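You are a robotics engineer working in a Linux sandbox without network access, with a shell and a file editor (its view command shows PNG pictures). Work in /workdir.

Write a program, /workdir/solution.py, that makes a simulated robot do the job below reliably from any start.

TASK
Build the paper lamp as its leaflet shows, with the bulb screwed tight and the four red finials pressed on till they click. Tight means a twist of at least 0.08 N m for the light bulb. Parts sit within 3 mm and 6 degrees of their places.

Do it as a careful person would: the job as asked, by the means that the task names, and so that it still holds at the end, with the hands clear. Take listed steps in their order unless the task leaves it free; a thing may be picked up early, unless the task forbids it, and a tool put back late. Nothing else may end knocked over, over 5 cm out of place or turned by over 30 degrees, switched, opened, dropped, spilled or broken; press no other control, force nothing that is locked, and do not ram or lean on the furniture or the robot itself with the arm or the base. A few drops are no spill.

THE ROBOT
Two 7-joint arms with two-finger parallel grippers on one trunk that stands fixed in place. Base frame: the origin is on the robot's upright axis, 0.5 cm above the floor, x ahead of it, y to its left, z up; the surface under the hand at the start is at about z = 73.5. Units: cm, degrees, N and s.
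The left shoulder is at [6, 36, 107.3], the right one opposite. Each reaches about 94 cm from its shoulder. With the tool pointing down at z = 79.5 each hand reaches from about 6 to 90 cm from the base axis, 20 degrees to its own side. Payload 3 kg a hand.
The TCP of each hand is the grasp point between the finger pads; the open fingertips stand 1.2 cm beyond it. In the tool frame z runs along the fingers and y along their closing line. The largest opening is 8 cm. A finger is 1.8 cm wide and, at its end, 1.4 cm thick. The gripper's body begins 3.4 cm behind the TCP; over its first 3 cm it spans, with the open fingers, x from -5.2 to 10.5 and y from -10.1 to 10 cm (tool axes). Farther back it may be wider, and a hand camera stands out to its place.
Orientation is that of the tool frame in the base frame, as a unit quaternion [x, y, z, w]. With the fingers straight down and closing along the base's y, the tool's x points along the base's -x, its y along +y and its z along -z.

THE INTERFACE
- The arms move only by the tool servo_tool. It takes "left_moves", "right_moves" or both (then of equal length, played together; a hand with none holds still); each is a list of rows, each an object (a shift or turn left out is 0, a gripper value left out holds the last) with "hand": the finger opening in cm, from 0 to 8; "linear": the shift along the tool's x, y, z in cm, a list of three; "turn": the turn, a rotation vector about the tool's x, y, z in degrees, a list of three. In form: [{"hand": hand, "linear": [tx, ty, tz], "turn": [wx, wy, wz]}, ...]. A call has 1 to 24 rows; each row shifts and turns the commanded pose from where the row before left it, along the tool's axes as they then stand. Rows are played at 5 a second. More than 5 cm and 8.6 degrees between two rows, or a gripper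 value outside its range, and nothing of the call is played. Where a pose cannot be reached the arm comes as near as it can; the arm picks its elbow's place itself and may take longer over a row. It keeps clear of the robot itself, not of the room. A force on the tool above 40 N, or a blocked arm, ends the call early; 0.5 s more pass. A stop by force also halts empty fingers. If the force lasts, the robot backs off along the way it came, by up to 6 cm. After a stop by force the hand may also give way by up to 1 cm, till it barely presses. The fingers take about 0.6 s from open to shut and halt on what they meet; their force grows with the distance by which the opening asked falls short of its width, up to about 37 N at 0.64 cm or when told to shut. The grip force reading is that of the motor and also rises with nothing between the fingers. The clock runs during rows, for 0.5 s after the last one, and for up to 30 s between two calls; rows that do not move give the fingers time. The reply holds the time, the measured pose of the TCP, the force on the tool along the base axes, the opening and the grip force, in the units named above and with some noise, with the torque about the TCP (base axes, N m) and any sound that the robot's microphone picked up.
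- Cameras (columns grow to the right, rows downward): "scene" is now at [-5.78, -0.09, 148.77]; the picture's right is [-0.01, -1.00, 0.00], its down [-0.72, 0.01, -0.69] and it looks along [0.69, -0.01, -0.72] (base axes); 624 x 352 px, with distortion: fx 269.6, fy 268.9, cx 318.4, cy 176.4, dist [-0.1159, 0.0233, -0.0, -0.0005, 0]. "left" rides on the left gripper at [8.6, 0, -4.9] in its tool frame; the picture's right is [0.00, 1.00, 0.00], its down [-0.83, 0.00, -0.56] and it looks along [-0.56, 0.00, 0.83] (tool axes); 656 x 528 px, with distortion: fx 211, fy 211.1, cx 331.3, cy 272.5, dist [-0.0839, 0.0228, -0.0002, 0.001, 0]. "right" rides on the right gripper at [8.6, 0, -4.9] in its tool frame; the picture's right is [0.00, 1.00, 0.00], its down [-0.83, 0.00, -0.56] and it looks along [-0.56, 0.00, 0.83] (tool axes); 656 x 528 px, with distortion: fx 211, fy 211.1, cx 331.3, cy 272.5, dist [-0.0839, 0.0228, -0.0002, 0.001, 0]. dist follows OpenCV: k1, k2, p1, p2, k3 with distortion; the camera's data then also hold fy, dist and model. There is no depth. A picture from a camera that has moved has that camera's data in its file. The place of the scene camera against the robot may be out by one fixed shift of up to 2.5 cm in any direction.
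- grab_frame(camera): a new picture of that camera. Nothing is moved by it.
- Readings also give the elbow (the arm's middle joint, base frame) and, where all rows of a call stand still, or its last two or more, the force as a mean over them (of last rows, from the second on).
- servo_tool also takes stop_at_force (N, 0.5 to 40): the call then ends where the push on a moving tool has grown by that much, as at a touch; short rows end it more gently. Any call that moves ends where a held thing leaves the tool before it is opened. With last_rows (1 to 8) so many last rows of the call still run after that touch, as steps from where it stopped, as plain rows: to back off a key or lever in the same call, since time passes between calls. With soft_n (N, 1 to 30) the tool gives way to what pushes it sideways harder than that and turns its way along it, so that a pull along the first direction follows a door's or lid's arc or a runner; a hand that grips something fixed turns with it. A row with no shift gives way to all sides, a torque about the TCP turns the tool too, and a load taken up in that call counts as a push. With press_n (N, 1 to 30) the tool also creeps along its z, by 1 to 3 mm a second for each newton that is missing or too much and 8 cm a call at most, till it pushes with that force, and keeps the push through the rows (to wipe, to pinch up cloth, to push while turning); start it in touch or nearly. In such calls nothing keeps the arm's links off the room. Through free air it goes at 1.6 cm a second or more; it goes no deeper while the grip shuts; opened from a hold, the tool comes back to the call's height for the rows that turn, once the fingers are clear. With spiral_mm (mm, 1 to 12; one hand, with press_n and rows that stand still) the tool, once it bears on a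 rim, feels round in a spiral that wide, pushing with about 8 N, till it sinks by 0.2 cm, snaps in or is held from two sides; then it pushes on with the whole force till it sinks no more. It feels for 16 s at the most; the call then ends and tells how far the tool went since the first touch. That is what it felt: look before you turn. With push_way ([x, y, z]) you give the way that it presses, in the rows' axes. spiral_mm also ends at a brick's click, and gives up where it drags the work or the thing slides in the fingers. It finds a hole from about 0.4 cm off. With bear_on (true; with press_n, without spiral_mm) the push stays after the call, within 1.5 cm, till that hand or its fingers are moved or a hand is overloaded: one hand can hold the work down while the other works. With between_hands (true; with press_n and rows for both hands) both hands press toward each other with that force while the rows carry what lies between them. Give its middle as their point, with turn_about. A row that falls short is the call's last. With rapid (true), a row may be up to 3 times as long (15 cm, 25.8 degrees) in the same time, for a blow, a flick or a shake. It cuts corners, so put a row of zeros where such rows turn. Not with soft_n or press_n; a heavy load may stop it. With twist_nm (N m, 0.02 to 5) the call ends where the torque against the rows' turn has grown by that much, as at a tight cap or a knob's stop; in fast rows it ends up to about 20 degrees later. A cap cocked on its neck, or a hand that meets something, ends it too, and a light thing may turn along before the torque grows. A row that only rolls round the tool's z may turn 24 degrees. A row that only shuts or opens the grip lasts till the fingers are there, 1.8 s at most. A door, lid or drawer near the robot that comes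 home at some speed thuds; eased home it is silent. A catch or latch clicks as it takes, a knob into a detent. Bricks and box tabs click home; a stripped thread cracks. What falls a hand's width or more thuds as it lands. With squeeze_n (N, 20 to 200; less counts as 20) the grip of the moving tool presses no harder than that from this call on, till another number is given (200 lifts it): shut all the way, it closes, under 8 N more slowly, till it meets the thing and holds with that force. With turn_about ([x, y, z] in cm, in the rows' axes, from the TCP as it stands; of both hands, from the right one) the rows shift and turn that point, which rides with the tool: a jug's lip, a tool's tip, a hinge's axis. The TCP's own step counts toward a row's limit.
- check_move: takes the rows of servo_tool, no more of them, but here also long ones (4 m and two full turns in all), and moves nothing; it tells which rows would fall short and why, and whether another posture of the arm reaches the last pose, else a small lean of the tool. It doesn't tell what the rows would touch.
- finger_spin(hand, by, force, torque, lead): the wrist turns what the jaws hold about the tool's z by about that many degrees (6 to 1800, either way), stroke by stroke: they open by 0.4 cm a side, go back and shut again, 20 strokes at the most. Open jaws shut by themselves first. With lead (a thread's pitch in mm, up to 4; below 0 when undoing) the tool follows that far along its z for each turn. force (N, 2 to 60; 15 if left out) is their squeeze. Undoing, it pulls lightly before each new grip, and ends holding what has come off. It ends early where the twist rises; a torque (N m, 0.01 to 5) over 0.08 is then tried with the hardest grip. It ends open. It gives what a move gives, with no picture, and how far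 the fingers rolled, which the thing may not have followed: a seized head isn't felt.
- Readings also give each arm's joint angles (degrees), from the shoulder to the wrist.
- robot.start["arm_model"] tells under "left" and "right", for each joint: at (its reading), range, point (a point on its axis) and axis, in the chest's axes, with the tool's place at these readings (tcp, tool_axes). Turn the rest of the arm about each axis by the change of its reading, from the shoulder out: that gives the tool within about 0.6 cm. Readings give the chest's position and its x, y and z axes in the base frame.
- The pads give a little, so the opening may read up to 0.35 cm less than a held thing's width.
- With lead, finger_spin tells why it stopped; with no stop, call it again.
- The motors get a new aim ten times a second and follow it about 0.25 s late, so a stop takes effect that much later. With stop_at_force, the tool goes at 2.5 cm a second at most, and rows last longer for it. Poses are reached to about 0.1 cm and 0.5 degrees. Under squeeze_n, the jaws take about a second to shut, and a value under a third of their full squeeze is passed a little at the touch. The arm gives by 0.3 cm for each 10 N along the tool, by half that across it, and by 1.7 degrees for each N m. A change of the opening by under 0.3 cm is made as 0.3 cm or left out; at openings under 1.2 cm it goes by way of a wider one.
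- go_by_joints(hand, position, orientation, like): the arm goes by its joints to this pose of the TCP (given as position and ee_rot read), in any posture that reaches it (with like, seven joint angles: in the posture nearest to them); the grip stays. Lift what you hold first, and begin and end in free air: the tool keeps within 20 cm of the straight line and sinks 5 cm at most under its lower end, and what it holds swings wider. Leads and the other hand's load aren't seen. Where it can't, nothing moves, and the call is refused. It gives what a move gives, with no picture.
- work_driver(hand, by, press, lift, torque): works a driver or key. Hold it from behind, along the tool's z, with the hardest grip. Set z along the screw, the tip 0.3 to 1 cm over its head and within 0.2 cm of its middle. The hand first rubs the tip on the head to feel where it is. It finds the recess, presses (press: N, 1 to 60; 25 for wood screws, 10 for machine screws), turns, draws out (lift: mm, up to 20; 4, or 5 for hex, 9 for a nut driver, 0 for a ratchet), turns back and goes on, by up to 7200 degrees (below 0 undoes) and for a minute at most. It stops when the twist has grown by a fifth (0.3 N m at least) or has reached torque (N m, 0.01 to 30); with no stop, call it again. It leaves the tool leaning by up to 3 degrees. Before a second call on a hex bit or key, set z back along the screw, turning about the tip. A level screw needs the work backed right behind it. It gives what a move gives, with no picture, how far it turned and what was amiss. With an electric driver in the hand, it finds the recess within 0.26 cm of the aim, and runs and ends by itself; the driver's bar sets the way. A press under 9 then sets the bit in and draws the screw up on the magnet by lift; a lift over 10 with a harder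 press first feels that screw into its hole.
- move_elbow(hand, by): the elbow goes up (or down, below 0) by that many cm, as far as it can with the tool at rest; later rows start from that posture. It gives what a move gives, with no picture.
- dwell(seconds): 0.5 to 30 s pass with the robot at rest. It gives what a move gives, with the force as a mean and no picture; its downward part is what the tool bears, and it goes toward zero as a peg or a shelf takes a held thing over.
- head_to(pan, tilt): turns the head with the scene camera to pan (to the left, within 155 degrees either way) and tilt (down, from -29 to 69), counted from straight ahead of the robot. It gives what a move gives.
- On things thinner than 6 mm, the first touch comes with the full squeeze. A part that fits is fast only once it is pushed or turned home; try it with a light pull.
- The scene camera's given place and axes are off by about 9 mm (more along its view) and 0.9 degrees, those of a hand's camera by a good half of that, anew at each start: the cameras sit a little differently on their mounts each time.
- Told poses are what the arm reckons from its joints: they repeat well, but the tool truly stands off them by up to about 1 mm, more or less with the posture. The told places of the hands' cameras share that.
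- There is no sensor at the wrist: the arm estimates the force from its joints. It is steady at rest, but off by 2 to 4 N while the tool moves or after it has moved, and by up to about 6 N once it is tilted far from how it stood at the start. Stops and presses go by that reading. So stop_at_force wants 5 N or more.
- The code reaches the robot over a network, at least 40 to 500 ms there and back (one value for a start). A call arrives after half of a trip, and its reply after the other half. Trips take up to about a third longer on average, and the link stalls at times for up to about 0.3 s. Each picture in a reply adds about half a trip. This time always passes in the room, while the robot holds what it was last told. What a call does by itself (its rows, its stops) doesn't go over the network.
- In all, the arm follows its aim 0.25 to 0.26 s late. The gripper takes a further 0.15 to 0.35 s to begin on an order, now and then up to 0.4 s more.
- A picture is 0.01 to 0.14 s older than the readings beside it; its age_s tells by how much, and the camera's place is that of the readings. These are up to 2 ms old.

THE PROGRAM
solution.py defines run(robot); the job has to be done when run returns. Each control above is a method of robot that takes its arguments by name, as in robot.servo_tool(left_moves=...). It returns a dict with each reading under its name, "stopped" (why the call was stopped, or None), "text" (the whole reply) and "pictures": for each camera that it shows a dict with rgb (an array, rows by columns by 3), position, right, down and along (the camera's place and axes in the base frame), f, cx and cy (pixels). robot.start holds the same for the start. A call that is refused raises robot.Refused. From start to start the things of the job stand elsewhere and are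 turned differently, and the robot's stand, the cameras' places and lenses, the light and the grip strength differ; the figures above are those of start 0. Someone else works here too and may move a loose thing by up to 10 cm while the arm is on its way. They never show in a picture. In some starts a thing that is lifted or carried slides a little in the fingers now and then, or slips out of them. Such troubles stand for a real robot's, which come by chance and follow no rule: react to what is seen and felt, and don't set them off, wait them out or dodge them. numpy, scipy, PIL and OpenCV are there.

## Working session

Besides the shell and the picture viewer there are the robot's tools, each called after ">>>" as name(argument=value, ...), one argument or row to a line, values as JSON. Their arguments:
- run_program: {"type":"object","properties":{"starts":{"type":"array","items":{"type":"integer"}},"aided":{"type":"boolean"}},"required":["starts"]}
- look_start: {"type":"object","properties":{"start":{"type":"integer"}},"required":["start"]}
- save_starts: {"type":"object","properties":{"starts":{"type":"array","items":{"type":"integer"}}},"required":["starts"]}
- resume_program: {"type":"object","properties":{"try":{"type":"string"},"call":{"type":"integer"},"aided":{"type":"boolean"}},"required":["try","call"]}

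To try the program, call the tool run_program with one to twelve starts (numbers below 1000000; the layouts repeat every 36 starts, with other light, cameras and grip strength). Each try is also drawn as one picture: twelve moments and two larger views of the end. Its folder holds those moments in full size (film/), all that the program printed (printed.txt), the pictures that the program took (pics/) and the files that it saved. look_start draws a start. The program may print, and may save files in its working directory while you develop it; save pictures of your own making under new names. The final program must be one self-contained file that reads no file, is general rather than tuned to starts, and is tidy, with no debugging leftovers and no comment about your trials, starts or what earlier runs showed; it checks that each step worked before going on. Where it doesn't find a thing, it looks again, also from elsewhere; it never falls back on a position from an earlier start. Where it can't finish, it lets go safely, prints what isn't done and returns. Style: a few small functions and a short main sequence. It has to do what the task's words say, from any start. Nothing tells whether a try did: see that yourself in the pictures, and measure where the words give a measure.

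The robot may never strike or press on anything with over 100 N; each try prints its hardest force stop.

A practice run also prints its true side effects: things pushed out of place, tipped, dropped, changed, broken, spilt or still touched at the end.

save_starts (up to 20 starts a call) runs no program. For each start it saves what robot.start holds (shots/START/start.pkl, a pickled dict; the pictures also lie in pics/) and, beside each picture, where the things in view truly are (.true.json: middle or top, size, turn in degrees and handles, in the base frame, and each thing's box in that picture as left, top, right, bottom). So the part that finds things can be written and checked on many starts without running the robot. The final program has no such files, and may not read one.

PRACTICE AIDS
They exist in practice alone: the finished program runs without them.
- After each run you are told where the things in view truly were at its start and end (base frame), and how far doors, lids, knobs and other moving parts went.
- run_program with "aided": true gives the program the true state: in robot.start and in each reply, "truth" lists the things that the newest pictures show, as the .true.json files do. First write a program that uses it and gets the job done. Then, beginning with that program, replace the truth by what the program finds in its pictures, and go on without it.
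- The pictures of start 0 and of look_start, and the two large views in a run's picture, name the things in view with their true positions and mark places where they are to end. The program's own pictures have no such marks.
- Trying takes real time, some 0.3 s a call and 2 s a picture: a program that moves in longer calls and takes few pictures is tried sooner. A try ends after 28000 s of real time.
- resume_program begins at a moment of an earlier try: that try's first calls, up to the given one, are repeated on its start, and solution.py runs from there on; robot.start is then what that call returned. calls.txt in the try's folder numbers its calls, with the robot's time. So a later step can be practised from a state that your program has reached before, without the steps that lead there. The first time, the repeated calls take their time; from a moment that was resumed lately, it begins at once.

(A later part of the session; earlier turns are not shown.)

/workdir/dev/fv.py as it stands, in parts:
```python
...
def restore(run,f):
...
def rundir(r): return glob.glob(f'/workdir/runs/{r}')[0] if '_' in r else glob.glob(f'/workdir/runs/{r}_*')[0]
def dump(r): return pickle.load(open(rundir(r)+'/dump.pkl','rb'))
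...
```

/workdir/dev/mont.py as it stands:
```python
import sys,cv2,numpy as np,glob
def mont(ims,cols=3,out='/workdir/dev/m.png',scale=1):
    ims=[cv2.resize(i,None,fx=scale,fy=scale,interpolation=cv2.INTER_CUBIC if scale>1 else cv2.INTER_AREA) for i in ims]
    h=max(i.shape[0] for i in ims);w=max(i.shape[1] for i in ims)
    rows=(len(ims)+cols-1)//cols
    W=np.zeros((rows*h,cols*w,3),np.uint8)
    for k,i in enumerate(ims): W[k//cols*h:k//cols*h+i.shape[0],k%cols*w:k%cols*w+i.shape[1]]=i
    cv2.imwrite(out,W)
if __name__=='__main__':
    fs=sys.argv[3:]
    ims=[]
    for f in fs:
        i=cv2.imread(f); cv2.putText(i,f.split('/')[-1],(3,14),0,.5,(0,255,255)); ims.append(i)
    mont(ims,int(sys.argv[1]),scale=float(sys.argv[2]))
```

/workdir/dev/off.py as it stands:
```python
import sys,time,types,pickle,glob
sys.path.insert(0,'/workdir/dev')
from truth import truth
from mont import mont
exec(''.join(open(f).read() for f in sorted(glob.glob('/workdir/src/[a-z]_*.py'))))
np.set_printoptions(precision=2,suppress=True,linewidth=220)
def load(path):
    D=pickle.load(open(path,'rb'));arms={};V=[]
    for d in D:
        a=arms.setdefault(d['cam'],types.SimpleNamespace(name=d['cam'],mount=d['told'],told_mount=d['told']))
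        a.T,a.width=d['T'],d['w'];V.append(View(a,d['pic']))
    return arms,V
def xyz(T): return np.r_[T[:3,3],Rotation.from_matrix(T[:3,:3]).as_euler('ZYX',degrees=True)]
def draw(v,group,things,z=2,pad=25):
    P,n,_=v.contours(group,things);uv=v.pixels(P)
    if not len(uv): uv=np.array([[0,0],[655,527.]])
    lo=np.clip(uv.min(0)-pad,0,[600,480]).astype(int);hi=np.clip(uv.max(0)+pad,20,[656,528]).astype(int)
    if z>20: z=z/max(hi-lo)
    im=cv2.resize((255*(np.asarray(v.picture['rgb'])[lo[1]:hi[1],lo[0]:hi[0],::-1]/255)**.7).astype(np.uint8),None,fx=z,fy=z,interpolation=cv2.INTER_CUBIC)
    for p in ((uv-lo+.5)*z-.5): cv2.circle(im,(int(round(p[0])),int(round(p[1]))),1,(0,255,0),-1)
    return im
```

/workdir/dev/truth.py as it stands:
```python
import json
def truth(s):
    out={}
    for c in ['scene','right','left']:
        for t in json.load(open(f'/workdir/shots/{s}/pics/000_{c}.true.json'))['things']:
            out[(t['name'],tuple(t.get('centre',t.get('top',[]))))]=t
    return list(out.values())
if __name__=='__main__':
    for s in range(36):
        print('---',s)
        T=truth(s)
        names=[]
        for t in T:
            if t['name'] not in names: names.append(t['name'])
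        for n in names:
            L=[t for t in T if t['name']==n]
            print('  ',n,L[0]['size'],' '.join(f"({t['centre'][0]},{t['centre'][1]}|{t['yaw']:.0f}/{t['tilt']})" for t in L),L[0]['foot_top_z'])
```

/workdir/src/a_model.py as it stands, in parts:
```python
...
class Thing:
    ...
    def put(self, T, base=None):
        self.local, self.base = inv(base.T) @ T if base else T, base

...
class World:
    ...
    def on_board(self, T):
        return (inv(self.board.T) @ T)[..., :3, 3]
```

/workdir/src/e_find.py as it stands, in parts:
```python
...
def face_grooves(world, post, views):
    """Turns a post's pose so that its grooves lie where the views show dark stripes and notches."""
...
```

```bash
cd /workdir && cat src/f_handle.py; cat dev/build.py dev/tail.py dev/ed.py dev/lg.sh
```

```text
# ---------------------------------------------------------------- handling

def confirm(world, thing, views, focus=None):
    """Measures a thing anew. If it is gone or has moved much, the step has to be planned again."""
    before, pivot = thing.T, thing.pivot()
    if fit(world, thing, views, (HELD if thing.held else CLOSE)[thing.name]) < SEEN:
        thing.put(before, thing.base)
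        if not thing.held:
            thing.lost = True
            raise Trouble(f"the {thing.name} is not where it was")
    elif focus is not None:
        fit(world, thing, views, (0.1, 0.1, 0.05, 0.3, 0, 0), focus=focus)
    elif thing.name == "post" and not thing.held:
        face_grooves(world, thing, views)
    change = inv(pivot) @ thing.T @ inv(before) @ pivot
    if norm(change[:3, 3]) > 0.8 or norm(turn_of(change)) > 12:
        raise Trouble(f"the {thing.name} has shifted")


def confirm_load(world, arm, views):
    """The same for what a hand holds, which stays put in the views while the hand moves."""
    views = [copy(view) for view in views]
    for view in views:
        view.tool = arm.T
    confirm(world, arm.load, views)


def reach(world, arm, part, grasp):
    """Puts the open fingers round a part."""
    arm.grip(part.width(grasp) + PLAY)
    travel(world, arm, part.T @ grasp @ READY)
    confirm(world, part, [arm.look()])
    follow(arm, [part.T @ grasp @ READY])
    confirm(world, part, [arm.look()])
    T = part.T @ grasp
    if arm.move(T @ READY, T, step=0.4, stop_at_force=7)["stopped"]:
        raise Trouble(f"the fingers met something by the {part.name}")


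def pick(world, arm, part, grasp):
    reach(world, arm, part, grasp)
    arm.grip(0, KINDS[part.name].squeeze)
    miss = inv(arm.T) @ part.T @ grasp    # the jaws centre the part, but only across themselves
    part.put(arm.T @ pose(miss[0, 3], 0, miss[2, 3], pitch=turn_of(miss)[1]) @ inv(grasp), arm)
    arm.load, arm.opening = part, float(part.width(grasp))
    arm.check_load()
    follow(arm, [Relief(world, part).above(arm, arm.aim, arm.tips(), 2)])


def take_aim(world, arm, place, depth, views):
    """Measures the held part and the way into its place, from both sides and from straight above."""
    relief, T = Relief(world, arm.load), raised(place.T @ inv(arm.load.local), depth + 3)
    for side in (3, -3, 0):
        spot = relief.above(arm, T @ pose(y=side), arm.tips())
        if not side or arm.strain(spot) < 0.96:
            go(world, arm, spot)
            views.append(arm.look())
    confirm_load(world, arm, views)
    confirm(world, place.base, views, focus=raised(place.T, depth)[:3, 3])


def insert(world, arm, place):
    """Brings the held part over its place and lowers it, each time a little aside if it meets a rim."""
    part = arm.load
    depth = KINDS[part.name].depth if place.base is world.plinth else 1.6
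    gap = lambda: part.T[2, 3] - place.T[2, 3]
    views = [arm.look()]
    confirm_load(world, arm, views)
    travel(world, arm, place.T @ inv(part.local))
    for attempt in range(14):
        take_aim(world, arm, place, depth, [] if attempt else views)
        nudge = pose(yaw=137.5 * attempt)[:3, 0] * 0.11 * attempt ** 0.5
        T = pose(*nudge) @ place.T @ inv(part.local)
        follow(arm, [raised(T, depth + 2), raised(T, depth + 0.6)])
        for height, step, force in (depth - 0.5, 0.1, 5), (0.3, 0.4, 8), (-0.3, 0.1, 6):
            if arm.move(raised(T, height), step=step, stop_at_force=force)["stopped"] or gap() > height + 0.3:
                break
        if gap() < 0.65:
            return
        follow(arm, [raised(T, depth + 1)])
    raise Trouble(f"the {part.name} does not go in")


def press_home(arm):
    """Presses the held finial down, ever harder, till it clicks."""
    start = arm.T
    for force in (15, 25, 35):
        reply = arm.move(raised(start, -4), step=0.12, stop_at_force=force)
        follow(arm, [raised(start, arm.T[2, 3] - start[2, 3])])
        if any(sound in str(reply.get("heard")) for sound in ("snap", "click")):
            return
    raise Trouble("a finial does not click")


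def withdraw(world, arm):
    follow(arm, [arm.aim @ READY, Relief(world).above(arm, arm.aim @ READY, arm.tips())])


def release(world, arm, place):
    part, arm.load = arm.load, None
    arm.grip(arm.width + PLAY)
    part.put(place.T, place.base)
    withdraw(world, arm)
    confirm(world, part, [arm.look()])
    if place.base is world.plinth:
        part.put(place.T, place.base)


def screw_tight(world, bulb):
    """Takes the bulb from straight above and turns it till it resists."""
    upright = grasps([pose(z=4.75)], ROUND, [0])
    costs = efforts(world, bulb, [bulb], upright)[:, 0]
    costs += [abs(arm.posture(bulb.T @ upright)[:, 6] + 45) / 200 + 0.2 * arm.parked for arm in world.arms]
    a, g = np.unravel_index(costs.argmin(), costs.shape)
    arm = world.arms[a]
    reach(world, arm, bulb, upright[g])
    for _ in range(5):
        reply = arm.call("finger_spin", hand=arm.name, by=720, force=15, torque=0.13, lead=2.8)
        if reply["stopped"]:
            break
    arm.grip(KINDS["bulb"].width + PLAY)
    bulb.put(world.plinth.T @ pose(z=3.7), world.plinth)
    withdraw(world, arm)
    confirm(world, world.plinth, [arm.look()])
    if "torque" not in str(reply["stopped"]):
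        raise Trouble("the bulb does not get tight")


def transfer(world, step):
    arm, part, grasp, place = step
    if not part.held:
        pick(world, arm, part, grasp)
    insert(world, arm, place)
    if place.seat is not None and part.name == "finial":
        press_home(arm)
    release(world, arm, place)
    if place.seat is not None and part.name == "bulb":
        screw_tight(world, part)
    part.seat = place.seat


def install(world, name):
    """Seats all parts of a kind. After a mishap it finds what is lost and plans anew."""
    mishaps = 0
    while parts := [part for part in world.named(name) if part.seat is None]:
        try:
            for thing in [thing for thing in world.things if thing.lost]:
                search(world, thing)
            transfer(world, next_step(world, [part for part in parts if part.held] or parts))
        except Trouble as trouble:
            mishaps += 1
            if mishaps > 8:
                raise
            print(f"Trying again: {trouble}.")


def run(robot):
    world = World(robot)
    survey(world)
    for name in KINDS:
        install(world, name)
    for arm in world.arms:
        park(world, arm)
import sys,glob,pickle
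s=''.join(open(f).read() for f in sorted(glob.glob('/workdir/src/[a-z]_*.py')))
if sys.argv[1:]!=['final']:
    R=None;a=sys.argv[1:]
    ex=[x for x in a if x.endswith('.py')];a=[x for x in a if x not in ex]
    if a:
        n=int(a[1]);R=pickle.dumps((n,pickle.load(open(f'/workdir/runs/{a[0]}/dump.pkl','rb'))[1][n]))
    s+=open('/workdir/dev/tail.py').read()+f'\n_RESUME={R!r}\n'+''.join(open(x).read() for x in ex)
open('/workdir/solution.py','w').write(s)
compile(s,'s','exec')


# ======================= development logging (not part of the program)
import pickle as _pk, traceback as _tb, time as _time
np.set_printoptions(precision=2, suppress=True, linewidth=220)
_L=open('log.txt','w');_F=[];_S={};_G=dict(n=0,pics=0,w=None,clock=0)
def _log(*a): print(f"[{_G['n']}]",*a,file=_L,flush=True)
def _xyz(T): return np.r_[T[:3,3],Rotation.from_matrix(T[:3,:3]).as_euler('ZYX',degrees=True)]
class _Robot:
    def __init__(s,r): s.r=r;s.start=dict(r.start);s.Refused=r.Refused
    def __getattr__(s,name):
        def f(**k):
            if _G['w'] and _G['w'].plinth in _G['w'].things:_S[_G['n']]=_state(_G['w'])
            rep=getattr(s.r,name)(**k);_G['n']+=1;_G['clock']=rep.get('clock',_G['clock'])
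            if name=='grab_frame':
                p=rep['pictures'][k['camera']];p['id']=_G['n'];cv2.imwrite(f"v{_G['n']}.jpg",np.asarray(p['rgb'])[...,::-1],[cv2.IMWRITE_JPEG_QUALITY,98,cv2.IMWRITE_JPEG_SAMPLING_FACTOR,0x111111])
                if 'truth' in rep:_S[('truth',_G['n'])]=rep['truth']
            else:
                h=k.get('hand') or ('left' if 'left_moves' in k else 'right')
                extra={a:b for a,b in rep.items() if not a.startswith(('left','right','chest','head','stopped')) and a not in('text','pictures','clock','truth','stopped')}
                _log(name[:5],h[0],f"t{_G['clock']:.0f}",len(k.get(h+'_moves',[])),k.get('stop_at_force',''),rep.get(h+'_position'),'F',rep.get(h+'_contact_force'),'w',rep.get(h+'_grip_width'),'j3',rep.get(h+'_joint angles',[0]*3)[2],(rep.get('stopped') or '').replace('stopped in ','').replace('the force on the tool changed by as much','F').replace(' hand)',')')[:28],extra or '')
            return rep
        return f
def _state(w):
    ix=lambda b:None if b is None else b.name if isinstance(b,Arm) else w.things.index(b)
    return dict(things=[(t.name,t.local.copy(),ix(t.base),t.seat) for t in w.things],arms=[{k:v for k,v in vars(a).items() if k in('mount','told_mount','opening','parked')} for a in w.arms])
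_fit=fit
def fit(world,thing,views,spread,*a,**k):
    T0=thing.T.copy();P=thing.pivot();others=[(t.name,t.T.copy(),t.base is thing) for t in world.things if t is not thing]
    vs=[dict(pic={x:y for x,y in v.picture.items() if x!='rgb'},T=v.tool,w=v.width,cam=v.arm.name,mount=v.arm.mount) for v in views]
    r=_fit(world,thing,views,spread,*a,**k)
    _F.append(dict(name=thing.name,T0=T0,T=thing.T.copy(),spread=spread,held=isinstance(thing.base,Arm),others=others,views=vs,r=r))
    _log(f'   fit#{len(_F)-1}',thing.name,'held'*isinstance(thing.base,Arm),len(views),f'{r:.2f}',_xyz(inv(P)@thing.T@inv(T0)@P))
    return r
_vi=View.__init__
def _v2(s,arm,p): _vi(s,arm,p);s.width=arm.width
View.__init__=_v2
_transfer=transfer
def transfer(world,st):
    _S[_G['n']]=_state(world);ln=lambda T:round(np.degrees(np.arccos(min(1,-T[2,2]))))
    m=f"{st.part.name[:4]}@{_G['n']}{st.arm.name[0]}{ln(st.part.T@st.grasp)}/{ln(st.place.T@st.grasp)}"+'*'*(st.place.seat is None)
    print(m,end=' ');_log('=====',m,world.on_board(st.part.T),'->',world.on_board(st.place.T),'grasp',_xyz(st.grasp@DOWN).round(1))
    _transfer(world,st)
_survey=survey
def survey(w):
    _G['w']=w
    if not _RESUME: return _survey(w)
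    n,S=_pk.loads(_RESUME);_G['n']+=n
    w.things=[Thing(a,b) for a,b,_,_ in S['things']];A={a.name:a for a in w.arms}
    for t,(_,_,b,seat) in zip(w.things,S['things']): t.base=None if b is None else A.get(b) or w.things[b];t.seat=seat
    w.board,w.plinth=w.named('board')[0],w.named('plinth')[0]
    for a,d in zip(w.arms,S['arms']): vars(a).update(d);a.load=next((t for t in w.things if t.base is a),None)
_run=run
def run(robot):
    r=_Robot(robot);t0=_time.process_time()
    if _RESUME: r.start['pictures']={h:r.grab_frame(camera=h)['pictures'][h] for h in('left','right')}
    try: _run(r)
    except Exception as e: _log(_tb.format_exc());print('\nEXC',repr(e)[:200],[f'{f.name}:{f.lineno}' for f in _tb.extract_tb(e.__traceback__)][-4:])
    print(f"END calls {_G['n']} clock {_G['clock']:.0f} cpu {_time.process_time()-t0:.0f}")
    _pk.dump((_F,_S),open('dump.pkl','wb'))
import glob
P=lambda p:glob.glob(f'/workdir/src/{p}_*.py')[0] if len(p)==1 else '/workdir/'+p
def sub(p,a,b):
    p=P(p);s=open(p).read();assert s.count(a)==1,(p,a,s.count(a));open(p,'w').write(s.replace(a,b))
def cut(p,a,z,b):
    p=P(p);s=open(p).read();i=s.index(a);j=s.index(z,i) if z else len(s);open(p,'w').write(s[:i]+b+s[j:])
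# lg.sh RUN FROM [TO] [grep]
awk -v a=$2 -v b=${3:-99999} '{n=$1;gsub(/[][]/,"",n)} n+0>=a && n+0<=b' /workdir/runs/$1*/log.txt | sed 's/servo //; s/  */ /g; s/\[ /[/g; s/ \]/]/g; s/, / /g; s/-0\. /0 /g; s/\b0\. /0 /g; s/\b0\.\([0-9]\)/.\1/g' | grep -E "${4:-.}" | cut -c1-170
```

View /workdir/start0/pics/000_scene.png

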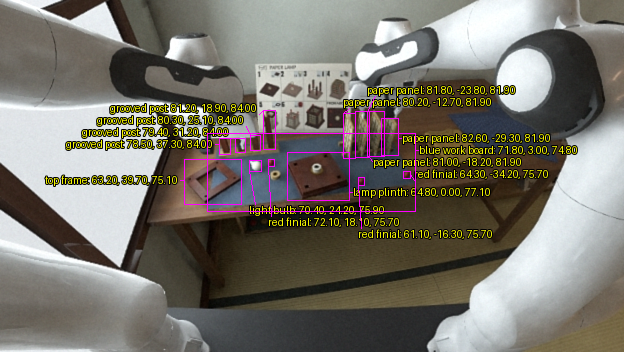

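```bash
cd /workdir && cat dev/fv.py dev/plantest.py dev/pt.sh dev/p4.py dev/mk.py; ls runs; ls runs/022_start1* | head -8
```

```text
"""fv.py RUN fit#... : overlays of logged fits (red = before, green = after)"""
from off import *
def restore(run,f):
    arms={};V=[]
    for d in f['views']:
        a=arms.setdefault(d['cam'],FakeArm(d['cam']));a.T,a.width,a.mount=d['T'],d['w'],d['mount']
        V.append(View(a,dict(d['pic'],rgb=cv2.imread(f"{run}/v{d['pic']['id']}.jpg")[...,::-1])))
    t=Thing(f['name'],f['T0'])
    if f['held']:t.put(f['T0'],a)
    w=World.__new__(World);w.things=[t];w.arms=list(arms.values())
    for n,T,r in f['others']:
        o=Thing(n,T);w.things.append(o)
        if r:o.put(T,t)
    w.board=w.named('board')[0];w.plinth=(w.named('plinth')+[None])[0]
    return w,t,V
class FakeArm(Arm):
    T=width=None
    def __init__(s,n):s.name=n
def rundir(r): return glob.glob(f'/workdir/runs/{r}')[0] if '_' in r else glob.glob(f'/workdir/runs/{r}_*')[0]
def dump(r): return pickle.load(open(rundir(r)+'/dump.pkl','rb'))
if __name__=='__main__':
    ims=[];size=int(sys.argv[1])
    for k in sys.argv[2:]:
        if k.startswith('0') or '_' in k: run=rundir(k);F,S=dump(k);continue
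        full=k.endswith('f');f=F[int(k.rstrip('f'))];w,t,V=restore(run,f);t.put(f['T'],t.base)
        g=w.things if full else [t]+[o for o in w.things if o.base is t]
        im=draw(V[-1],g,w.things,size);cv2.putText(im,f"{k} {f['r']:.2f}",(3,14),0,.5,(0,255,255));ims.append(im)
    mont(ims,min(len(ims),1400//size))
"""plantest.py STARTS [kinds]: the program's motions on a kinematic robot with true poses"""
import off
from off import *
from mk import mkworld
import kin
B=pickle.load(open('/workdir/dev/bulbs.pkl','rb'))
class Fake:
    class Refused(Exception):pass
    def init(s,w):
        s.w=w;s.q={a.name:np.array(a.joints) for a in w.arms};s.T={a.name:a.T for a in w.arms};s.width={'left':8,'right':8}
        s.ey=-99;s.lim=99;s.j3=0;s.miss=0;s.rows=0;s.ez=999;s.dev=0;s.n=0
    def reply(s,h,stopped=None,**k):
        T=s.T[h];return {h+'_position':T[:3,3].copy(),h+'_ee_rot':Rotation.from_matrix(T[:3,:3]).as_quat(),h+'_joint angles':s.q[h],h+'_grip_width':s.width[h],h+'_contact_force':[0,0,0],h+'_elbow':kin.fk(h,s.q[h])[1][3],'stopped':stopped,'text':'','heard':'snap',**k}
    def check(s,h):
        T,P,_=kin.fk(h,s.q[h]);s.miss=max(s.miss,norm((T-s.T[h])[:3,3]))
        ey=apply(inv(s.w.board.T),P[2:5])[:,1]
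        if ey.max()>max(s.ey,46.5):
            import traceback;s.eo=f" {'>'.join([f.name for f in traceback.extract_stack()][3:-6])}{s.q[h][:3].round()}{ey.round()} tcp{s.w.on_board(s.T[h]).round()} sh{apply(inv(s.w.board.T),P[:1])[0,1]:.0f}".replace('  ',' ')
        s.ey=max(s.ey,ey.max());s.j3=max(s.j3,abs(s.q[h][2]));s.ez=min(s.ez,P[3,2])
        r=np.array(kin.AM[h]['range']);m=np.minimum(s.q[h]-r[:,0],r[:,1]-s.q[h])
        if (m.min()<0 or s.miss>.3 or s.j3>90) and not hasattr(s,'bad'):
            import traceback;s.bad=1;s.o+=f" !{[f.name for f in traceback.extract_stack()][3:-1]}{s.q[h].round()}{s.T[h][:3,3].round()}{s.T[h][:3,2]}".replace("', '",'>').replace('follow>move>play>call>','').replace('  ',' ');raise KeyboardInterrupt
        if m.min()<s.lim:s.lim=m.min();s.lj=m.argmin()+1
    def servo_tool(s,left_moves=None,right_moves=None,**k):
        h='left' if left_moves else 'right'
        for r in left_moves or right_moves:
            if 'hand' in r: s.width[h]=r['hand'] or s.wd;continue
            D=pose(*r['linear']);D[:3,:3]=Rotation.from_rotvec(r['turn'],degrees=True).as_matrix()
            s.T[h]=s.T[h]@D;s.rows+=1
            if norm(r['linear'])>.15 or norm(r['turn'])>1: s.q[h]=kin.ik(h,s.q[h],s.T[h]);s.check(h)
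        return s.reply(h)
    def go_by_joints(s,hand,position,orientation,like):
        q0=s.q[hand];like=np.array(like);k=18*np.exp(-abs(like[1])/6);like[[0,2]]+=-k,k;s.n+=1
        s.q[hand]=kin.ik(hand,like,s.T[hand],10);s.check(hand)
        s.dev=max(s.dev,norm((kin.fk(hand,(q0+s.q[hand])/2)[0]-s.T[hand])[:3,3]));return s.reply(hand)
    def finger_spin(s,hand,**k): return s.reply(hand,'the twist at the wrist rose to the torque asked for',**{'fingers rolled':900})
def quiet(s):
    off.fit=lambda *a,**k:1.0;off.face_grooves=lambda *a:None;Arm.look=lambda a:types.SimpleNamespace(arm=a,tool=a.T)
_tr=off.transfer
def transfer(w,st):
    ln=lambda T:round(np.degrees(np.arccos(min(1,-T[2,2]))));a,b=ln(st.part.T@st.grasp),ln(st.place.T@st.grasp)
    R=st.arm.robot
    if R.kind!=st.part.name:R.o+=' |'+st.part.name[:2]
    R.wd=float(st.part.width(st.grasp));R.kind=st.part.name;sk=round(np.degrees(np.arcsin(abs(st.grasp[2,1]))))
    R.o+=f" {st.arm.name[0]}{a}"+f"/{b}"*(abs(a-b)>2)+f"s{sk}"*(sk>3)+'*'*(st.place.seat is None)
    _tr(w,st)
off.transfer=transfer
def free_seats(w,name):
    return [[Thing(name,g[0],w.plinth,n)] for n,g in enumerate(KINDS[name].seats) if n not in [t.seat for t in w.named(name)]]
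def setup(s):
    R=Fake();w,st=mkworld(s,R);R.init(w);R.o=f'{s}';R.kind=None;quiet(s)
    w.named('bulb')[0].put(B[s][0]);w.named('leaflet')[0].put(B[s][1])
    for a in w.arms: follow(a,[raised(a.T,112-a.T[2,3]),pose(50,20*a.side,112)@DOWN])
    return w,R
if __name__=='__main__':
  for s in eval(sys.argv[1]):
    w,R=setup(s);t0=time.time()
    for name in ['prep']*hasattr(off,'make_room')+list(KINDS):
        for k in range(14):
            parts=[t for t in w.things if t.name==name and t.seat is None]
            try:
                if name[:2] not in (sys.argv[2:]+[name])[0]: raise Trouble('')
                if name=='prep':off.make_room(w)
                if not parts or hasattr(R,'bad'):break
                transfer(w,next_step(w,parts))
            except KeyboardInterrupt:break
            except Trouble as e:
                if str(e):R.o+=f' FAIL({name[:2]}:{str(e)[-14:]} {[w.on_board(p.T)[:2].round() for p in parts]})'
                if name=='prep':break
                for p,g in zip(parts,free_seats(w,name)): p.put(g[0].T,w.plinth);p.seat=g[0].seat
                for a in w.arms:a.load=None
                break
    print(R.o,f'|| ey{R.ey:.0f} j{R.j3:.0f} d{R.dev:.1f} n{R.n}'+getattr(R,'eo','')+f' lim{R.lj}:{R.lim:.0f}'*bool(R.lim<8)+f' miss{R.miss:.1f}'*bool(R.miss>.2),f'{time.time()-t0:.0f}s',flush=True)
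# pt.sh LIST1 LIST2 [kinds]
export OMP_NUM_THREADS=1 OPENBLAS_NUM_THREADS=1
cd /workdir/dev; python3 plantest.py "$1" $3 > p1.txt 2>&1 & python3 plantest.py "$2" $3 > p2.txt 2>&1; wait; cat p1.txt p2.txt | sed 's/array//g; s/ |/|/g' | cut -c1-260
from plantest import *
def why(w,part,n=4):
    G=usable_grasps(part);relief=Relief(w,part);shut=fingers(0.01).cloud(1);op=shut + np.sign(shut) * [0, 0.5, 0] * (part.width(G) + PLAY)[:, None, None];o=[]
    for arm in w.arms:
        T=part.T@G;k=(T[:,2,2]<-.45)&(abs(T[:,2,1])<.45);T=T[k];tips=op[k]
        V=np.array([relief.depth(apply(T,tips),.2)+.1,relief.depth(apply(T,HAND_POINTS),.6)+.1,relief.depth(arm.forearm(T),CLEAR)+.1,relief.rise(arm,T@READY,tips,.2),10*(np.maximum(arm.strain(T)-.04,arm.strain(relief.above(arm,T@READY,tips)))-.96)]).clip(0)
        o+=[(V[:,i].clip(0,3).sum(),arm.name,V[:,i].round(1),(inv(w.board.T)@T[i])[:3,1:3].T.ravel(),abs(G[k][i][2,1]).round(1)) for i in range(len(T))]
    for x in sorted(o,key=lambda x:x[0])[:n]:print('  ',*x[1:])
if __name__=='__main__':
  for s in eval(sys.argv[1]):
    w,R=setup(s);print(s,'tips hand arm ready reach');why(w,w.named('bulb')[0])
"""true worlds of all layouts, with the bulb's pose fitted to the start pictures"""
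from off import *
def mkworld(s,robot=None):
    T=truth(s);N=lambda n:[t for t in T if n in t['name']]
    st=pickle.load(open(f'/workdir/shots/{s}/start.pkl','rb'))
    robot=robot or types.SimpleNamespace();robot.start=st
    w=World(robot)
    ps=sorted(N('post'),key=lambda t:t['centre'][1]);z=N('plinth')[0]['foot_top_z'][0]
    d=np.subtract(ps[3]['centre'],ps[0]['centre']);yaw=np.degrees(np.arctan2(-d[0],d[1]))
    w.board.put(pose(*ps[0]['centre'][:2],z,yaw)@pose(-11.5,-14.4))
    t=N('plinth')[0];w.plinth.put(pose(*t['centre'][:2],z,t['yaw']))
    w.things+=[Thing('leaflet',w.board.T@pose(21,0,TABLE,pitch=-63)),w.plinth]
    for p,a in zip(w.named('post'),(-90,0,0,-90)):p.local=p.local@pose(yaw=a)
    t=N('frame')[0];w.things.append(Thing('frame',pose(*t['centre'][:2],z,t['yaw'])))
    t=N('bulb')[0];w.things.append(Thing('bulb',pose(*t['centre'],0,t['tilt'])@pose(z=-3.3)));w.bt=t
    for t in N('finial'): w.things.append(Thing('finial',pose(*t['centre'][:2],t['foot_top_z'][0])))
    return w,st
if __name__=='__main__':
    B={}
    for s in range(36):
        w,st=mkworld(s);b=w.named('bulb')[0];t=w.bt;R=[]
        V=[View(a,st['pictures'][a.name]) for a in w.arms]
        for v in V:
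            fit(w,w.board,[v],(0,)*6,(0.4,0.4,0.6,0.5,0.5,0.5))
        l=w.named('leaflet')[0];sl=best_match(w,l,[w.board.T@pose(21,y,TABLE,pitch=-63) for y in range(-10,11,5)],V,(2,2.5,0,6,0,0))
        for a in range(0,360,20):
            b.put(pose(*t['centre'],a,t['tilt'])@pose(z=-3.3));r=match(w,b,V,(.1,.1,.03,8,0,0))
            R.append((r-norm(apply(b.T,[[0,0,3.3]])[0]-t['centre'])*.2,b.T))
        r,T=max(R,key=lambda x:x[0]);B[s]=(T,l.T);o=inv(w.board.T)@T
        print(f"{s}:{r:.2f}({o[0,3]:.0f},{o[1,3]:.0f},{np.degrees(np.arctan2(o[1,2],o[0,2])):.0f}) b{w.board.T[0,3]:.0f},{w.board.T[1,3]:.0f} n{len(w.named('finial'))}",end=' | ',flush=True)
    pickle.dump(B,open('bulbs.pkl','wb'))
003_start12
004_start1
005_start1
006_start1
007_start1
008_start1
009_start1
010_start1
011_start12
011_start22
011_start8
012_start20
012_start22
012_start23
012_start26
012_start33
012_start9
013_start26
014_start20
015_start1
016_start1
017_start1
018_start1
019_start1
020_start1
021_start1
022_start2
022_start5
022_start6
022_start7
023_start20ls: cannot access 'runs/022_start1*': No such file or directory
```

```bash
cd /workdir/dev && cat off.py && cat > g1.py <<'E'
from fv import *
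import off
for r in ['022_start2','022_start5','022_start6','022_start7','020_start1','023_start20','014_start20','013_start26']:
    try: F,S=dump(r)
    except Exception as e: print(r,'none');continue
    o=[]
    for i,f in enumerate(F):
        if f['name']=='post' and not f['held']:
            w,t,V=restore(rundir(r),f);t.put(f['T'])
            if w.on_board(t.T)[2]>1: continue
            face_grooves(w,t,V);L=inv(w.board.T)@t.T
            o.append(f"{len(V)}v#{round((L[1,3]-14.4)/6.2)}:{np.degrees(np.arctan2(L[1,0],L[0,0])):.0f}")
    print(r,*o)
E
python3 g1.py
```

```text
import sys,time,types,pickle,glob
sys.path.insert(0,'/workdir/dev')
from truth import truth
from mont import mont
exec(''.join(open(f).read() for f in sorted(glob.glob('/workdir/src/[a-z]_*.py'))))
np.set_printoptions(precision=2,suppress=True,linewidth=220)
def load(path):
    D=pickle.load(open(path,'rb'));arms={};V=[]
    for d in D:
        a=arms.setdefault(d['cam'],types.SimpleNamespace(name=d['cam'],mount=d['told'],told_mount=d['told']))
        a.T,a.width=d['T'],d['w'];V.append(View(a,d['pic']))
    return arms,V
def xyz(T): return np.r_[T[:3,3],Rotation.from_matrix(T[:3,:3]).as_euler('ZYX',degrees=True)]
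def draw(v,group,things,z=2,pad=25):
    P,n,_=v.contours(group,things);uv=v.pixels(P)
    if not len(uv): uv=np.array([[0,0],[655,527.]])
    lo=np.clip(uv.min(0)-pad,0,[600,480]).astype(int);hi=np.clip(uv.max(0)+pad,20,[656,528]).astype(int)
    if z>20: z=z/max(hi-lo)
    im=cv2.resize((255*(np.asarray(v.picture['rgb'])[lo[1]:hi[1],lo[0]:hi[0],::-1]/255)**.7).astype(np.uint8),None,fx=z,fy=z,interpolation=cv2.INTER_CUBIC)
    for p in ((uv-lo+.5)*z-.5): cv2.circle(im,(int(round(p[0])),int(round(p[1]))),1,(0,255,0),-1)
    return im
022_start2 14v#0:-90 14v#1:-0 14v#2:0 14v#3:-90 1v#3:-89 1v#3:-90 1v#1:0 1v#1:1 1v#0:-90 1v#0:-90 1v#2:0 1v#2:0
022_start5 14v#0:-90 14v#1:-1 14v#2:-0 14v#3:-91
022_start6 14v#0:-91 14v#1:-0 14v#2:-0 14v#3:-90
022_start7 14v#0:-90 14v#1:-0 14v#2:0 14v#3:-90 1v#3:-90 1v#3:-90
020_start1 1v#0:-90 1v#0:-90 1v#3:-89 1v#3:-90 1v#2:0 1v#2:0 1v#1:0 1v#1:0
023_start20 none
014_start20 none
013_start26 none
```

```bash
cd /workdir && python3 dev/build.py
```

```text
(no output)
```

>>> run_program(
  starts=[1,2,3,5,6,7,11,13],
  aided=true,
)

```text
start 1: the program ran to its end; ended at 18 s after 11 calls; force stops 0; side effects: none; picture: runs/024_start1/film.png
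truly, at the start (base frame, cm): lamp plinth middle [69.8, 3.6, 78.3], turned -90.0 degrees; grooved post middle [77.4, 36.5, 85.2], turned -90.0 degrees; grooved post middle [77.4, 30.3, 85.2], turned 0.0 degrees; grooved post middle [77.4, 24.1, 85.2], turned 0.0 degrees; grooved post middle [77.3, 17.9, 85.2], turned -90.0 degrees; paper panel middle [71.7, -13.2, 83.2], turned 180.0 degrees; paper panel middle [71.7, -18.8, 83.2], turned 180.0 degrees; paper panel middle [71.6, -24.4, 83.2], turned 180.0 degrees; paper panel middle [71.6, -30.0, 83.2], turned 180.0 degrees; top frame middle [56.4, 38.4, 76.4], turned -104.0 degrees; light bulb middle [54.4, 4.8, 77.2], turned -100.0 degrees; red finial middle [65.4, -33.1, 76.9], turned -62.0 degrees; red finial middle [52.3, -1.1, 76.9], turned -148.0 degrees; red finial middle [58.5, -17.1, 76.9], turned -54.0 degrees; red finial middle [80.2, -26.4, 76.9], turned 44.0 degrees; blue work board middle [65.8, 3.6, 76.0], turned -90.0 degrees
truly, at the end (base frame, cm): lamp plinth middle [69.8, 3.6, 78.3], turned -90.0 degrees; grooved post middle [77.4, 36.5, 85.2], turned -90.0 degrees; grooved post middle [77.4, 30.3, 85.2], turned 0.0 degrees; grooved post middle [77.4, 24.1, 85.2], turned 0.0 degrees; grooved post middle [77.3, 17.9, 85.2], turned -90.0 degrees; paper panel middle [71.7, -13.2, 83.2], turned 180.0 degrees; paper panel middle [71.7, -18.8, 83.2], turned 180.0 degrees; paper panel middle [71.6, -24.4, 83.2], turned 180.0 degrees; paper panel middle [71.6, -30.0, 83.2], turned 180.0 degrees; top frame middle [56.4, 38.4, 76.4], turned -104.0 degrees; light bulb middle [54.4, 4.8, 77.2], turned -100.0 degrees; red finial middle [65.4, -33.1, 76.9], turned -62.0 degrees; red finial middle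 [52.3, -1.1, 76.9], turned -148.0 degrees; red finial middle [58.5, -17.1, 76.9], turned -54.0 degrees; blue work board middle [65.8, 3.6, 76.0], turned -90.0 degrees; paper lamp leaflet middle [97.8, -0.2, 88.1], turned -95.0 degrees

EXC Trouble('the right hand has no room there') ['survey:907', 'calibrate:869', 'overlook:503', 'easy_pose:465']
END calls 11 clock 18 cpu 2

start 2: the program ran to its end; ended at 16 s after 10 calls; force stops 0; side effects: none; picture: runs/024_start2/film.png
truly, at the start (base frame, cm): lamp plinth middle [60.6, -8.9, 76.6], turned -97.0 degrees; grooved post middle [71.9, 23.0, 83.5], turned -97.0 degrees; grooved post middle [71.2, 16.9, 83.5], turned -7.0 degrees; grooved post middle [70.5, 10.7, 83.5], turned -7.0 degrees; grooved post middle [69.8, 4.5, 83.5], turned -97.0 degrees; paper panel middle [60.7, -25.8, 81.4], turned 173.0 degrees; paper panel middle [60.0, -31.3, 81.4], turned 173.0 degrees; paper panel middle [59.4, -36.9, 81.4], turned 173.0 degrees; paper panel middle [58.7, -42.4, 81.4], turned 173.0 degrees; top frame middle [52.9, 25.8, 74.6], turned -2.0 degrees; light bulb middle [40.4, -8.2, 75.4], turned 28.0 degrees; red finial middle [42.9, -19.3, 75.2], turned 94.0 degrees; red finial middle [37.2, -33.2, 75.2], turned -43.0 degrees; red finial middle [48.2, -31.9, 75.2], turned 128.0 degrees; red finial middle [66.9, -38.2, 75.2], turned 73.0 degrees; blue work board middle [56.7, -8.4, 74.3], turned -97.0 degrees
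truly, at the end (base frame, cm): lamp plinth middle [60.6, -8.9, 76.6], turned -97.0 degrees; grooved post middle [71.9, 23.0, 83.5], turned -97.0 degrees; grooved post middle [71.2, 16.9, 83.5], turned -7.0 degrees; grooved post middle [70.5, 10.7, 83.5], turned -7.0 degrees; grooved post middle [69.8, 4.5, 83.5], turned -97.0 degrees; paper panel middle [60.7, -25.8, 81.4], turned 173.0 degrees; paper panel middle [60.0, -31.3, 81.4], turned 173.0 degrees; paper panel middle [59.4, -36.9, 81.4], turned 173.0 degrees; paper panel middle [58.7, -42.4, 81.4], turned 173.0 degrees; top frame middle [52.9, 25.8, 74.6], turned -2.0 degrees; light bulb middle [40.4, -8.2, 75.4], turned 28.0 degrees; red finial middle [42.9, -19.3, 75.2], turned 94.0 degrees; red finial middle [37.2, -33.2, 75.2], turned -43.0 degrees; red finial middle [48.2, -31.9, 75.2], turned 128.0 degrees; red finial middle [66.9, -38.2, 75.2], turned 73.0 degrees; blue work board middle [56.7, -8.4, 74.3], turned -97.0 degrees

EXC Trouble('the right hand has no room there') ['survey:907', 'calibrate:869', 'overlook:503', 'easy_pose:465']
END calls 10 clock 16 cpu 2

start 3: the program ran to its end; ended at 17 s after 11 calls; force stops 0; side effects: none; picture: runs/024_start3/film.png
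truly, at the start (base frame, cm): lamp plinth middle [70.9, 13.0, 76.9], turned -82.0 degrees; grooved post middle [73.7, 46.7, 83.8], turned -82.0 degrees; grooved post middle [74.6, 40.6, 83.8], turned 8.0 degrees; grooved post middle [75.4, 34.5, 83.8], turned 8.0 degrees; grooved post middle [76.3, 28.3, 83.8], turned -82.0 degrees; paper panel middle [75.3, -3.3, 81.7], turned -172.0 degrees; paper panel middle [76.1, -8.8, 81.7], turned -172.0 degrees; paper panel middle [76.9, -14.4, 81.7], turned -172.0 degrees; paper panel middle [77.7, -19.9, 81.7], turned -172.0 degrees; top frame middle [54.6, 42.9, 75.0], turned 55.0 degrees; light bulb middle [55.4, 24.6, 75.8], turned 89.0 degrees; red finial middle [56.9, -27.2, 75.5], turned -41.0 degrees; red finial middle [61.7, -26.6, 75.5], turned -111.0 degrees; red finial middle [53.2, 9.0, 75.5], turned 51.0 degrees; blue work board middle [67.0, 12.4, 74.6], turned -82.0 degrees
truly, at the end (base frame, cm): lamp plinth middle [70.9, 13.0, 76.9], turned -82.0 degrees; grooved post middle [73.7, 46.7, 83.8], turned -82.0 degrees; grooved post middle [74.6, 40.6, 83.8], turned 8.0 degrees; grooved post middle [75.4, 34.5, 83.8], turned 8.0 degrees; grooved post middle [76.3, 28.3, 83.8], turned -82.0 degrees; paper panel middle [75.3, -3.3, 81.7], turned -172.0 degrees; paper panel middle [76.1, -8.8, 81.7], turned -172.0 degrees; paper panel middle [76.9, -14.4, 81.7], turned -172.0 degrees; paper panel middle [77.7, -19.9, 81.7], turned -172.0 degrees; top frame middle [54.6, 42.9, 75.0], turned 55.0 degrees; light bulb middle [55.4, 24.6, 75.8], turned 89.0 degrees; red finial middle [56.9, -27.2, 75.5], turned -41.0 degrees; red finial middle [61.7, -26.6, 75.5], turned -111.0 degrees; red finial middle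 [53.2, 9.0, 75.5], turned 51.0 degrees; blue work board middle [67.0, 12.4, 74.6], turned -82.0 degrees; paper lamp leaflet middle [97.9, 17.7, 86.6], turned -84.0 degrees

EXC Trouble('the right hand has no room there') ['survey:907', 'calibrate:869', 'overlook:503', 'easy_pose:465']
END calls 11 clock 17 cpu 2

start 5: the program ran to its end; ended at 17 s after 10 calls; force stops 0; side effects: none; picture: runs/024_start5/film.png
truly, at the start (base frame, cm): lamp plinth middle [64.1, 4.8, 77.3], turned -58.0 degrees; grooved post middle [70.4, 39.9, 84.2], turned -80.0 degrees; grooved post middle [71.4, 33.8, 84.2], turned 10.0 degrees; grooved post middle [72.5, 27.7, 84.2], turned 10.0 degrees; grooved post middle [73.5, 21.6, 84.2], turned -80.0 degrees; paper panel middle [73.3, -10.1, 82.1], turned -170.0 degrees; paper panel middle [74.3, -15.6, 82.1], turned -170.0 degrees; paper panel middle [75.2, -21.1, 82.1], turned -170.0 degrees; paper panel middle [76.1, -26.6, 82.1], turned -170.0 degrees; top frame middle [50.8, 34.6, 75.3], turned -170.0 degrees; light bulb middle [62.9, 42.3, 76.1], turned -60.0 degrees; red finial middle [59.9, -18.8, 75.9], turned -141.0 degrees; red finial middle [63.7, -14.5, 75.9], turned 85.0 degrees; red finial middle [56.2, -25.8, 75.9], turned -149.0 degrees; red finial middle [67.6, -31.4, 75.9], turned 1.0 degrees; blue work board middle [64.6, 5.4, 75.0], turned -80.0 degrees
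truly, at the end (base frame, cm): lamp plinth middle [64.1, 4.8, 77.3], turned -58.0 degrees; grooved post middle [70.4, 39.9, 84.2], turned -80.0 degrees; grooved post middle [71.4, 33.8, 84.2], turned 10.0 degrees; grooved post middle [72.5, 27.7, 84.2], turned 10.0 degrees; grooved post middle [73.5, 21.6, 84.2], turned -80.0 degrees; paper panel middle [73.3, -10.1, 82.1], turned -170.0 degrees; paper panel middle [74.3, -15.6, 82.1], turned -170.0 degrees; paper panel middle [75.2, -21.1, 82.1], turned -170.0 degrees; paper panel middle [76.1, -26.6, 82.1], turned -170.0 degrees; top frame middle [50.8, 34.6, 75.3], turned -170.0 degrees; light bulb middle [62.9, 42.3, 76.1], turned -60.0 degrees; red finial middle [59.9, -18.8, 75.9], turned -141.0 degrees; red finial middle [63.7, -14.5, 75.9], turned 85.0 degrees; red finial middle [56.2, -25.8, 75.9], turned -149.0 degrees; red finial middle [67.6, -31.4, 75.9], turned 1.0 degrees; blue work board middle [64.6, 5.4, 75.0], turned -80.0 degrees

EXC Trouble('the right hand has no room there') ['survey:907', 'calibrate:869', 'overlook:503', 'easy_pose:465']
END calls 10 clock 17 cpu 2

start 6: the program ran to its end; ended at 19 s after 10 calls; force stops 0; side effects: none; picture: runs/024_start6/film.png
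truly, at the start (base frame, cm): lamp plinth middle [67.2, -4.8, 77.8], turned -17.0 degrees; grooved post middle [83.7, 26.4, 84.7], turned -90.0 degrees; grooved post middle [83.7, 20.2, 84.7], turned 0.0 degrees; grooved post middle [83.7, 14.0, 84.7], turned 0.0 degrees; grooved post middle [83.7, 7.8, 84.7], turned -90.0 degrees; paper panel middle [78.1, -23.4, 82.6], turned 180.0 degrees; paper panel middle [78.1, -29.0, 82.6], turned 180.0 degrees; paper panel middle [78.1, -34.6, 82.6], turned 180.0 degrees; paper panel middle [78.1, -40.2, 82.6], turned 180.0 degrees; top frame middle [67.7, 20.9, 75.8], turned -90.0 degrees; light bulb middle [68.2, -19.5, 76.6], turned -11.0 degrees; red finial middle [57.1, -41.0, 76.4], turned 56.0 degrees; red finial middle [70.4, -46.5, 75.5], turned -40.0 degrees; red finial middle [77.3, -46.7, 75.5], turned -97.0 degrees; red finial middle [57.9, -33.4, 76.4], turned -119.0 degrees; blue work board middle [72.2, -6.6, 75.5], turned -90.0 degrees
truly, at the end (base frame, cm): lamp plinth middle [67.2, -4.8, 77.8], turned -17.0 degrees; grooved post middle [83.7, 26.4, 84.7], turned -90.0 degrees; grooved post middle [83.7, 20.2, 84.7], turned 0.0 degrees; grooved post middle [83.7, 14.0, 84.7], turned 0.0 degrees; grooved post middle [83.7, 7.8, 84.7], turned -90.0 degrees; paper panel middle [78.1, -23.4, 82.6], turned 180.0 degrees; paper panel middle [78.1, -29.0, 82.6], turned 180.0 degrees; paper panel middle [78.1, -34.6, 82.6], turned 180.0 degrees; paper panel middle [78.1, -40.2, 82.6], turned 180.0 degrees; top frame middle [67.7, 20.9, 75.8], turned -90.0 degrees; light bulb middle [68.2, -19.5, 76.6], turned -11.0 degrees; red finial middle [57.1, -41.0, 76.4], turned 56.0 degrees; red finial middle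 [70.4, -46.5, 75.5], turned -40.0 degrees; red finial middle [77.3, -46.7, 75.5], turned -97.0 degrees; red finial middle [57.9, -33.4, 76.4], turned -119.0 degrees; blue work board middle [72.2, -6.6, 75.5], turned -90.0 degrees

EXC Trouble('the right hand has no room there') ['survey:907', 'calibrate:869', 'overlook:503', 'easy_pose:465']
END calls 10 clock 19 cpu 2

start 7: the program ran to its end; ended at 18 s after 11 calls; force stops 0; side effects: none; picture: runs/024_start7/film.png
truly, at the start (base frame, cm): lamp plinth middle [67.7, 4.1, 78.5], turned 96.0 degrees; grooved post middle [70.5, 40.0, 85.4], turned -81.0 degrees; grooved post middle [71.5, 33.9, 85.4], turned 9.0 degrees; grooved post middle [72.5, 27.7, 85.4], turned 9.0 degrees; grooved post middle [73.5, 21.6, 85.4], turned -81.0 degrees; paper panel middle [73.1, -10.0, 83.3], turned -171.0 degrees; paper panel middle [74.0, -15.6, 83.3], turned -171.0 degrees; paper panel middle [74.9, -21.1, 83.3], turned -171.0 degrees; paper panel middle [75.8, -26.6, 83.3], turned -171.0 degrees; top frame middle [55.6, 39.1, 76.5], turned 42.0 degrees; light bulb middle [53.1, -5.5, 77.3], turned 7.0 degrees; red finial middle [54.3, -16.2, 77.1], turned 138.0 degrees; red finial middle [68.0, -29.6, 77.1], turned -161.0 degrees; red finial middle [53.2, -26.7, 77.1], turned 9.0 degrees; red finial middle [63.1, -18.1, 77.1], turned 74.0 degrees; blue work board middle [64.5, 5.6, 76.2], turned -81.0 degrees
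truly, at the end (base frame, cm): lamp plinth middle [67.7, 4.1, 78.5], turned 96.0 degrees; grooved post middle [70.5, 40.0, 85.4], turned -81.0 degrees; grooved post middle [71.5, 33.9, 85.4], turned 9.0 degrees; grooved post middle [72.5, 27.7, 85.4], turned 9.0 degrees; grooved post middle [73.5, 21.6, 85.4], turned -81.0 degrees; paper panel middle [73.1, -10.0, 83.3], turned -171.0 degrees; paper panel middle [74.0, -15.6, 83.3], turned -171.0 degrees; paper panel middle [74.9, -21.1, 83.3], turned -171.0 degrees; paper panel middle [75.8, -26.6, 83.3], turned -171.0 degrees; top frame middle [55.6, 39.1, 76.5], turned 42.0 degrees; light bulb middle [53.1, -5.5, 77.3], turned 7.0 degrees; red finial middle [54.3, -16.2, 77.1], turned 138.0 degrees; red finial middle [68.0, -29.6, 77.1], turned -161.0 degrees; red finial middle [53.2, -26.7, 77.1], turned 9.0 degrees; red finial middle [63.1, -18.1, 77.1], turned 74.0 degrees; blue work board middle [64.5, 5.6, 76.2], turned -81.0 degrees

EXC Trouble('the right hand has no room there') ['survey:907', 'calibrate:869', 'overlook:503', 'easy_pose:465']
END calls 11 clock 18 cpu 2

start 11: the program ran to its end; ended at 18 s after 10 calls; force stops 0; side effects: none; picture: runs/024_start11/film.png
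truly, at the start (base frame, cm): lamp plinth middle [64.3, -3.6, 77.1], turned 88.0 degrees; grooved post middle [75.3, 26.7, 84.0], turned -91.0 degrees; grooved post middle [75.2, 20.5, 84.0], turned -1.0 degrees; grooved post middle [75.1, 14.3, 84.0], turned -1.0 degrees; grooved post middle [75.0, 8.1, 84.0], turned -91.0 degrees; paper panel middle [68.9, -22.4, 81.9], turned 179.0 degrees; paper panel middle [68.8, -28.0, 81.9], turned 179.0 degrees; paper panel middle [68.7, -33.6, 81.9], turned 179.0 degrees; paper panel middle [68.6, -39.2, 81.9], turned 179.0 degrees; top frame middle [58.1, 31.2, 75.2], turned 74.0 degrees; light bulb middle [46.2, 6.1, 75.7], turned 103.0 degrees; red finial middle [46.5, -16.9, 75.7], turned -130.0 degrees; red finial middle [48.0, -4.4, 75.7], turned 56.0 degrees; blue work board middle [63.2, -6.0, 74.8], turned -91.0 degrees; paper lamp leaflet middle [94.7, -12.7, 86.8], turned -101.0 degrees
truly, at the end (base frame, cm): lamp plinth middle [64.3, -3.6, 77.1], turned 88.0 degrees; grooved post middle [75.3, 26.7, 84.0], turned -91.0 degrees; grooved post middle [75.2, 20.5, 84.0], turned -1.0 degrees; grooved post middle [75.1, 14.3, 84.0], turned -1.0 degrees; grooved post middle [75.0, 8.1, 84.0], turned -91.0 degrees; paper panel middle [68.9, -22.4, 81.9], turned 179.0 degrees; paper panel middle [68.8, -28.0, 81.9], turned 179.0 degrees; paper panel middle [68.7, -33.6, 81.9], turned 179.0 degrees; paper panel middle [68.6, -39.2, 81.9], turned 179.0 degrees; top frame middle [58.1, 31.2, 75.2], turned 74.0 degrees; light bulb middle [46.2, 6.1, 75.7], turned 103.0 degrees; red finial middle [46.5, -16.9, 75.7], turned -130.0 degrees; red finial middle [48.0, -4.4, 75.7], turned 56.0 degrees; blue work board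 middle [63.2, -6.0, 74.8], turned -91.0 degrees; paper lamp leaflet middle [94.7, -12.7, 86.8], turned -101.0 degrees

EXC Trouble('the right hand has no room there') ['survey:907', 'calibrate:869', 'overlook:503', 'easy_pose:465']
END calls 10 clock 17 cpu 2

start 13: the program ran to its end; ended at 16 s after 10 calls; force stops 0; side effects: none; picture: runs/024_start13/film.png
truly, at the start (base frame, cm): lamp plinth middle [63.5, -4.6, 78.2], turned -87.0 degrees; grooved post middle [69.2, 28.8, 85.1], turned -87.0 degrees; grooved post middle [69.5, 22.6, 85.1], turned 3.0 degrees; grooved post middle [69.9, 16.4, 85.1], turned 3.0 degrees; grooved post middle [70.2, 10.2, 85.1], turned -87.0 degrees; paper panel middle [66.5, -21.2, 83.0], turned -177.0 degrees; paper panel middle [66.8, -26.8, 83.0], turned -177.0 degrees; paper panel middle [67.1, -32.4, 83.0], turned -177.0 degrees; paper panel middle [67.4, -38.0, 83.0], turned -177.0 degrees; top frame middle [54.5, 30.1, 76.2], turned -57.0 degrees; light bulb middle [49.6, -22.4, 77.0], turned -29.0 degrees; red finial middle [43.7, 2.5, 76.8], turned -59.0 degrees; red finial middle [56.8, -25.9, 76.8], turned 52.0 degrees; red finial middle [45.2, -37.7, 76.8], turned 163.0 degrees; red finial middle [48.6, -32.7, 76.8], turned -10.0 degrees; blue work board middle [59.5, -4.8, 75.9], turned -87.0 degrees
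truly, at the end (base frame, cm): lamp plinth middle [63.5, -4.6, 78.2], turned -87.0 degrees; grooved post middle [69.2, 28.8, 85.1], turned -87.0 degrees; grooved post middle [69.5, 22.6, 85.1], turned 3.0 degrees; grooved post middle [69.9, 16.4, 85.1], turned 3.0 degrees; grooved post middle [70.2, 10.2, 85.1], turned -87.0 degrees; paper panel middle [66.5, -21.2, 83.0], turned -177.0 degrees; paper panel middle [66.8, -26.8, 83.0], turned -177.0 degrees; paper panel middle [67.1, -32.4, 83.0], turned -177.0 degrees; paper panel middle [67.4, -38.0, 83.0], turned -177.0 degrees; top frame middle [54.5, 30.1, 76.2], turned -57.0 degrees; light bulb middle [49.6, -22.4, 77.0], turned -29.0 degrees; red finial middle [43.7, 2.5, 76.8], turned -59.0 degrees; red finial middle [56.8, -25.9, 76.8], turned 52.0 degrees; red finial middle [45.2, -37.7, 76.8], turned 163.0 degrees; red finial middle [48.6, -32.7, 76.8], turned -10.0 degrees; blue work board middle [59.5, -4.8, 75.9], turned -87.0 degrees

EXC Trouble('the right hand has no room there') ['survey:907', 'calibrate:869', 'overlook:503', 'easy_pose:465']
END calls 10 clock 16 cpu 2
```

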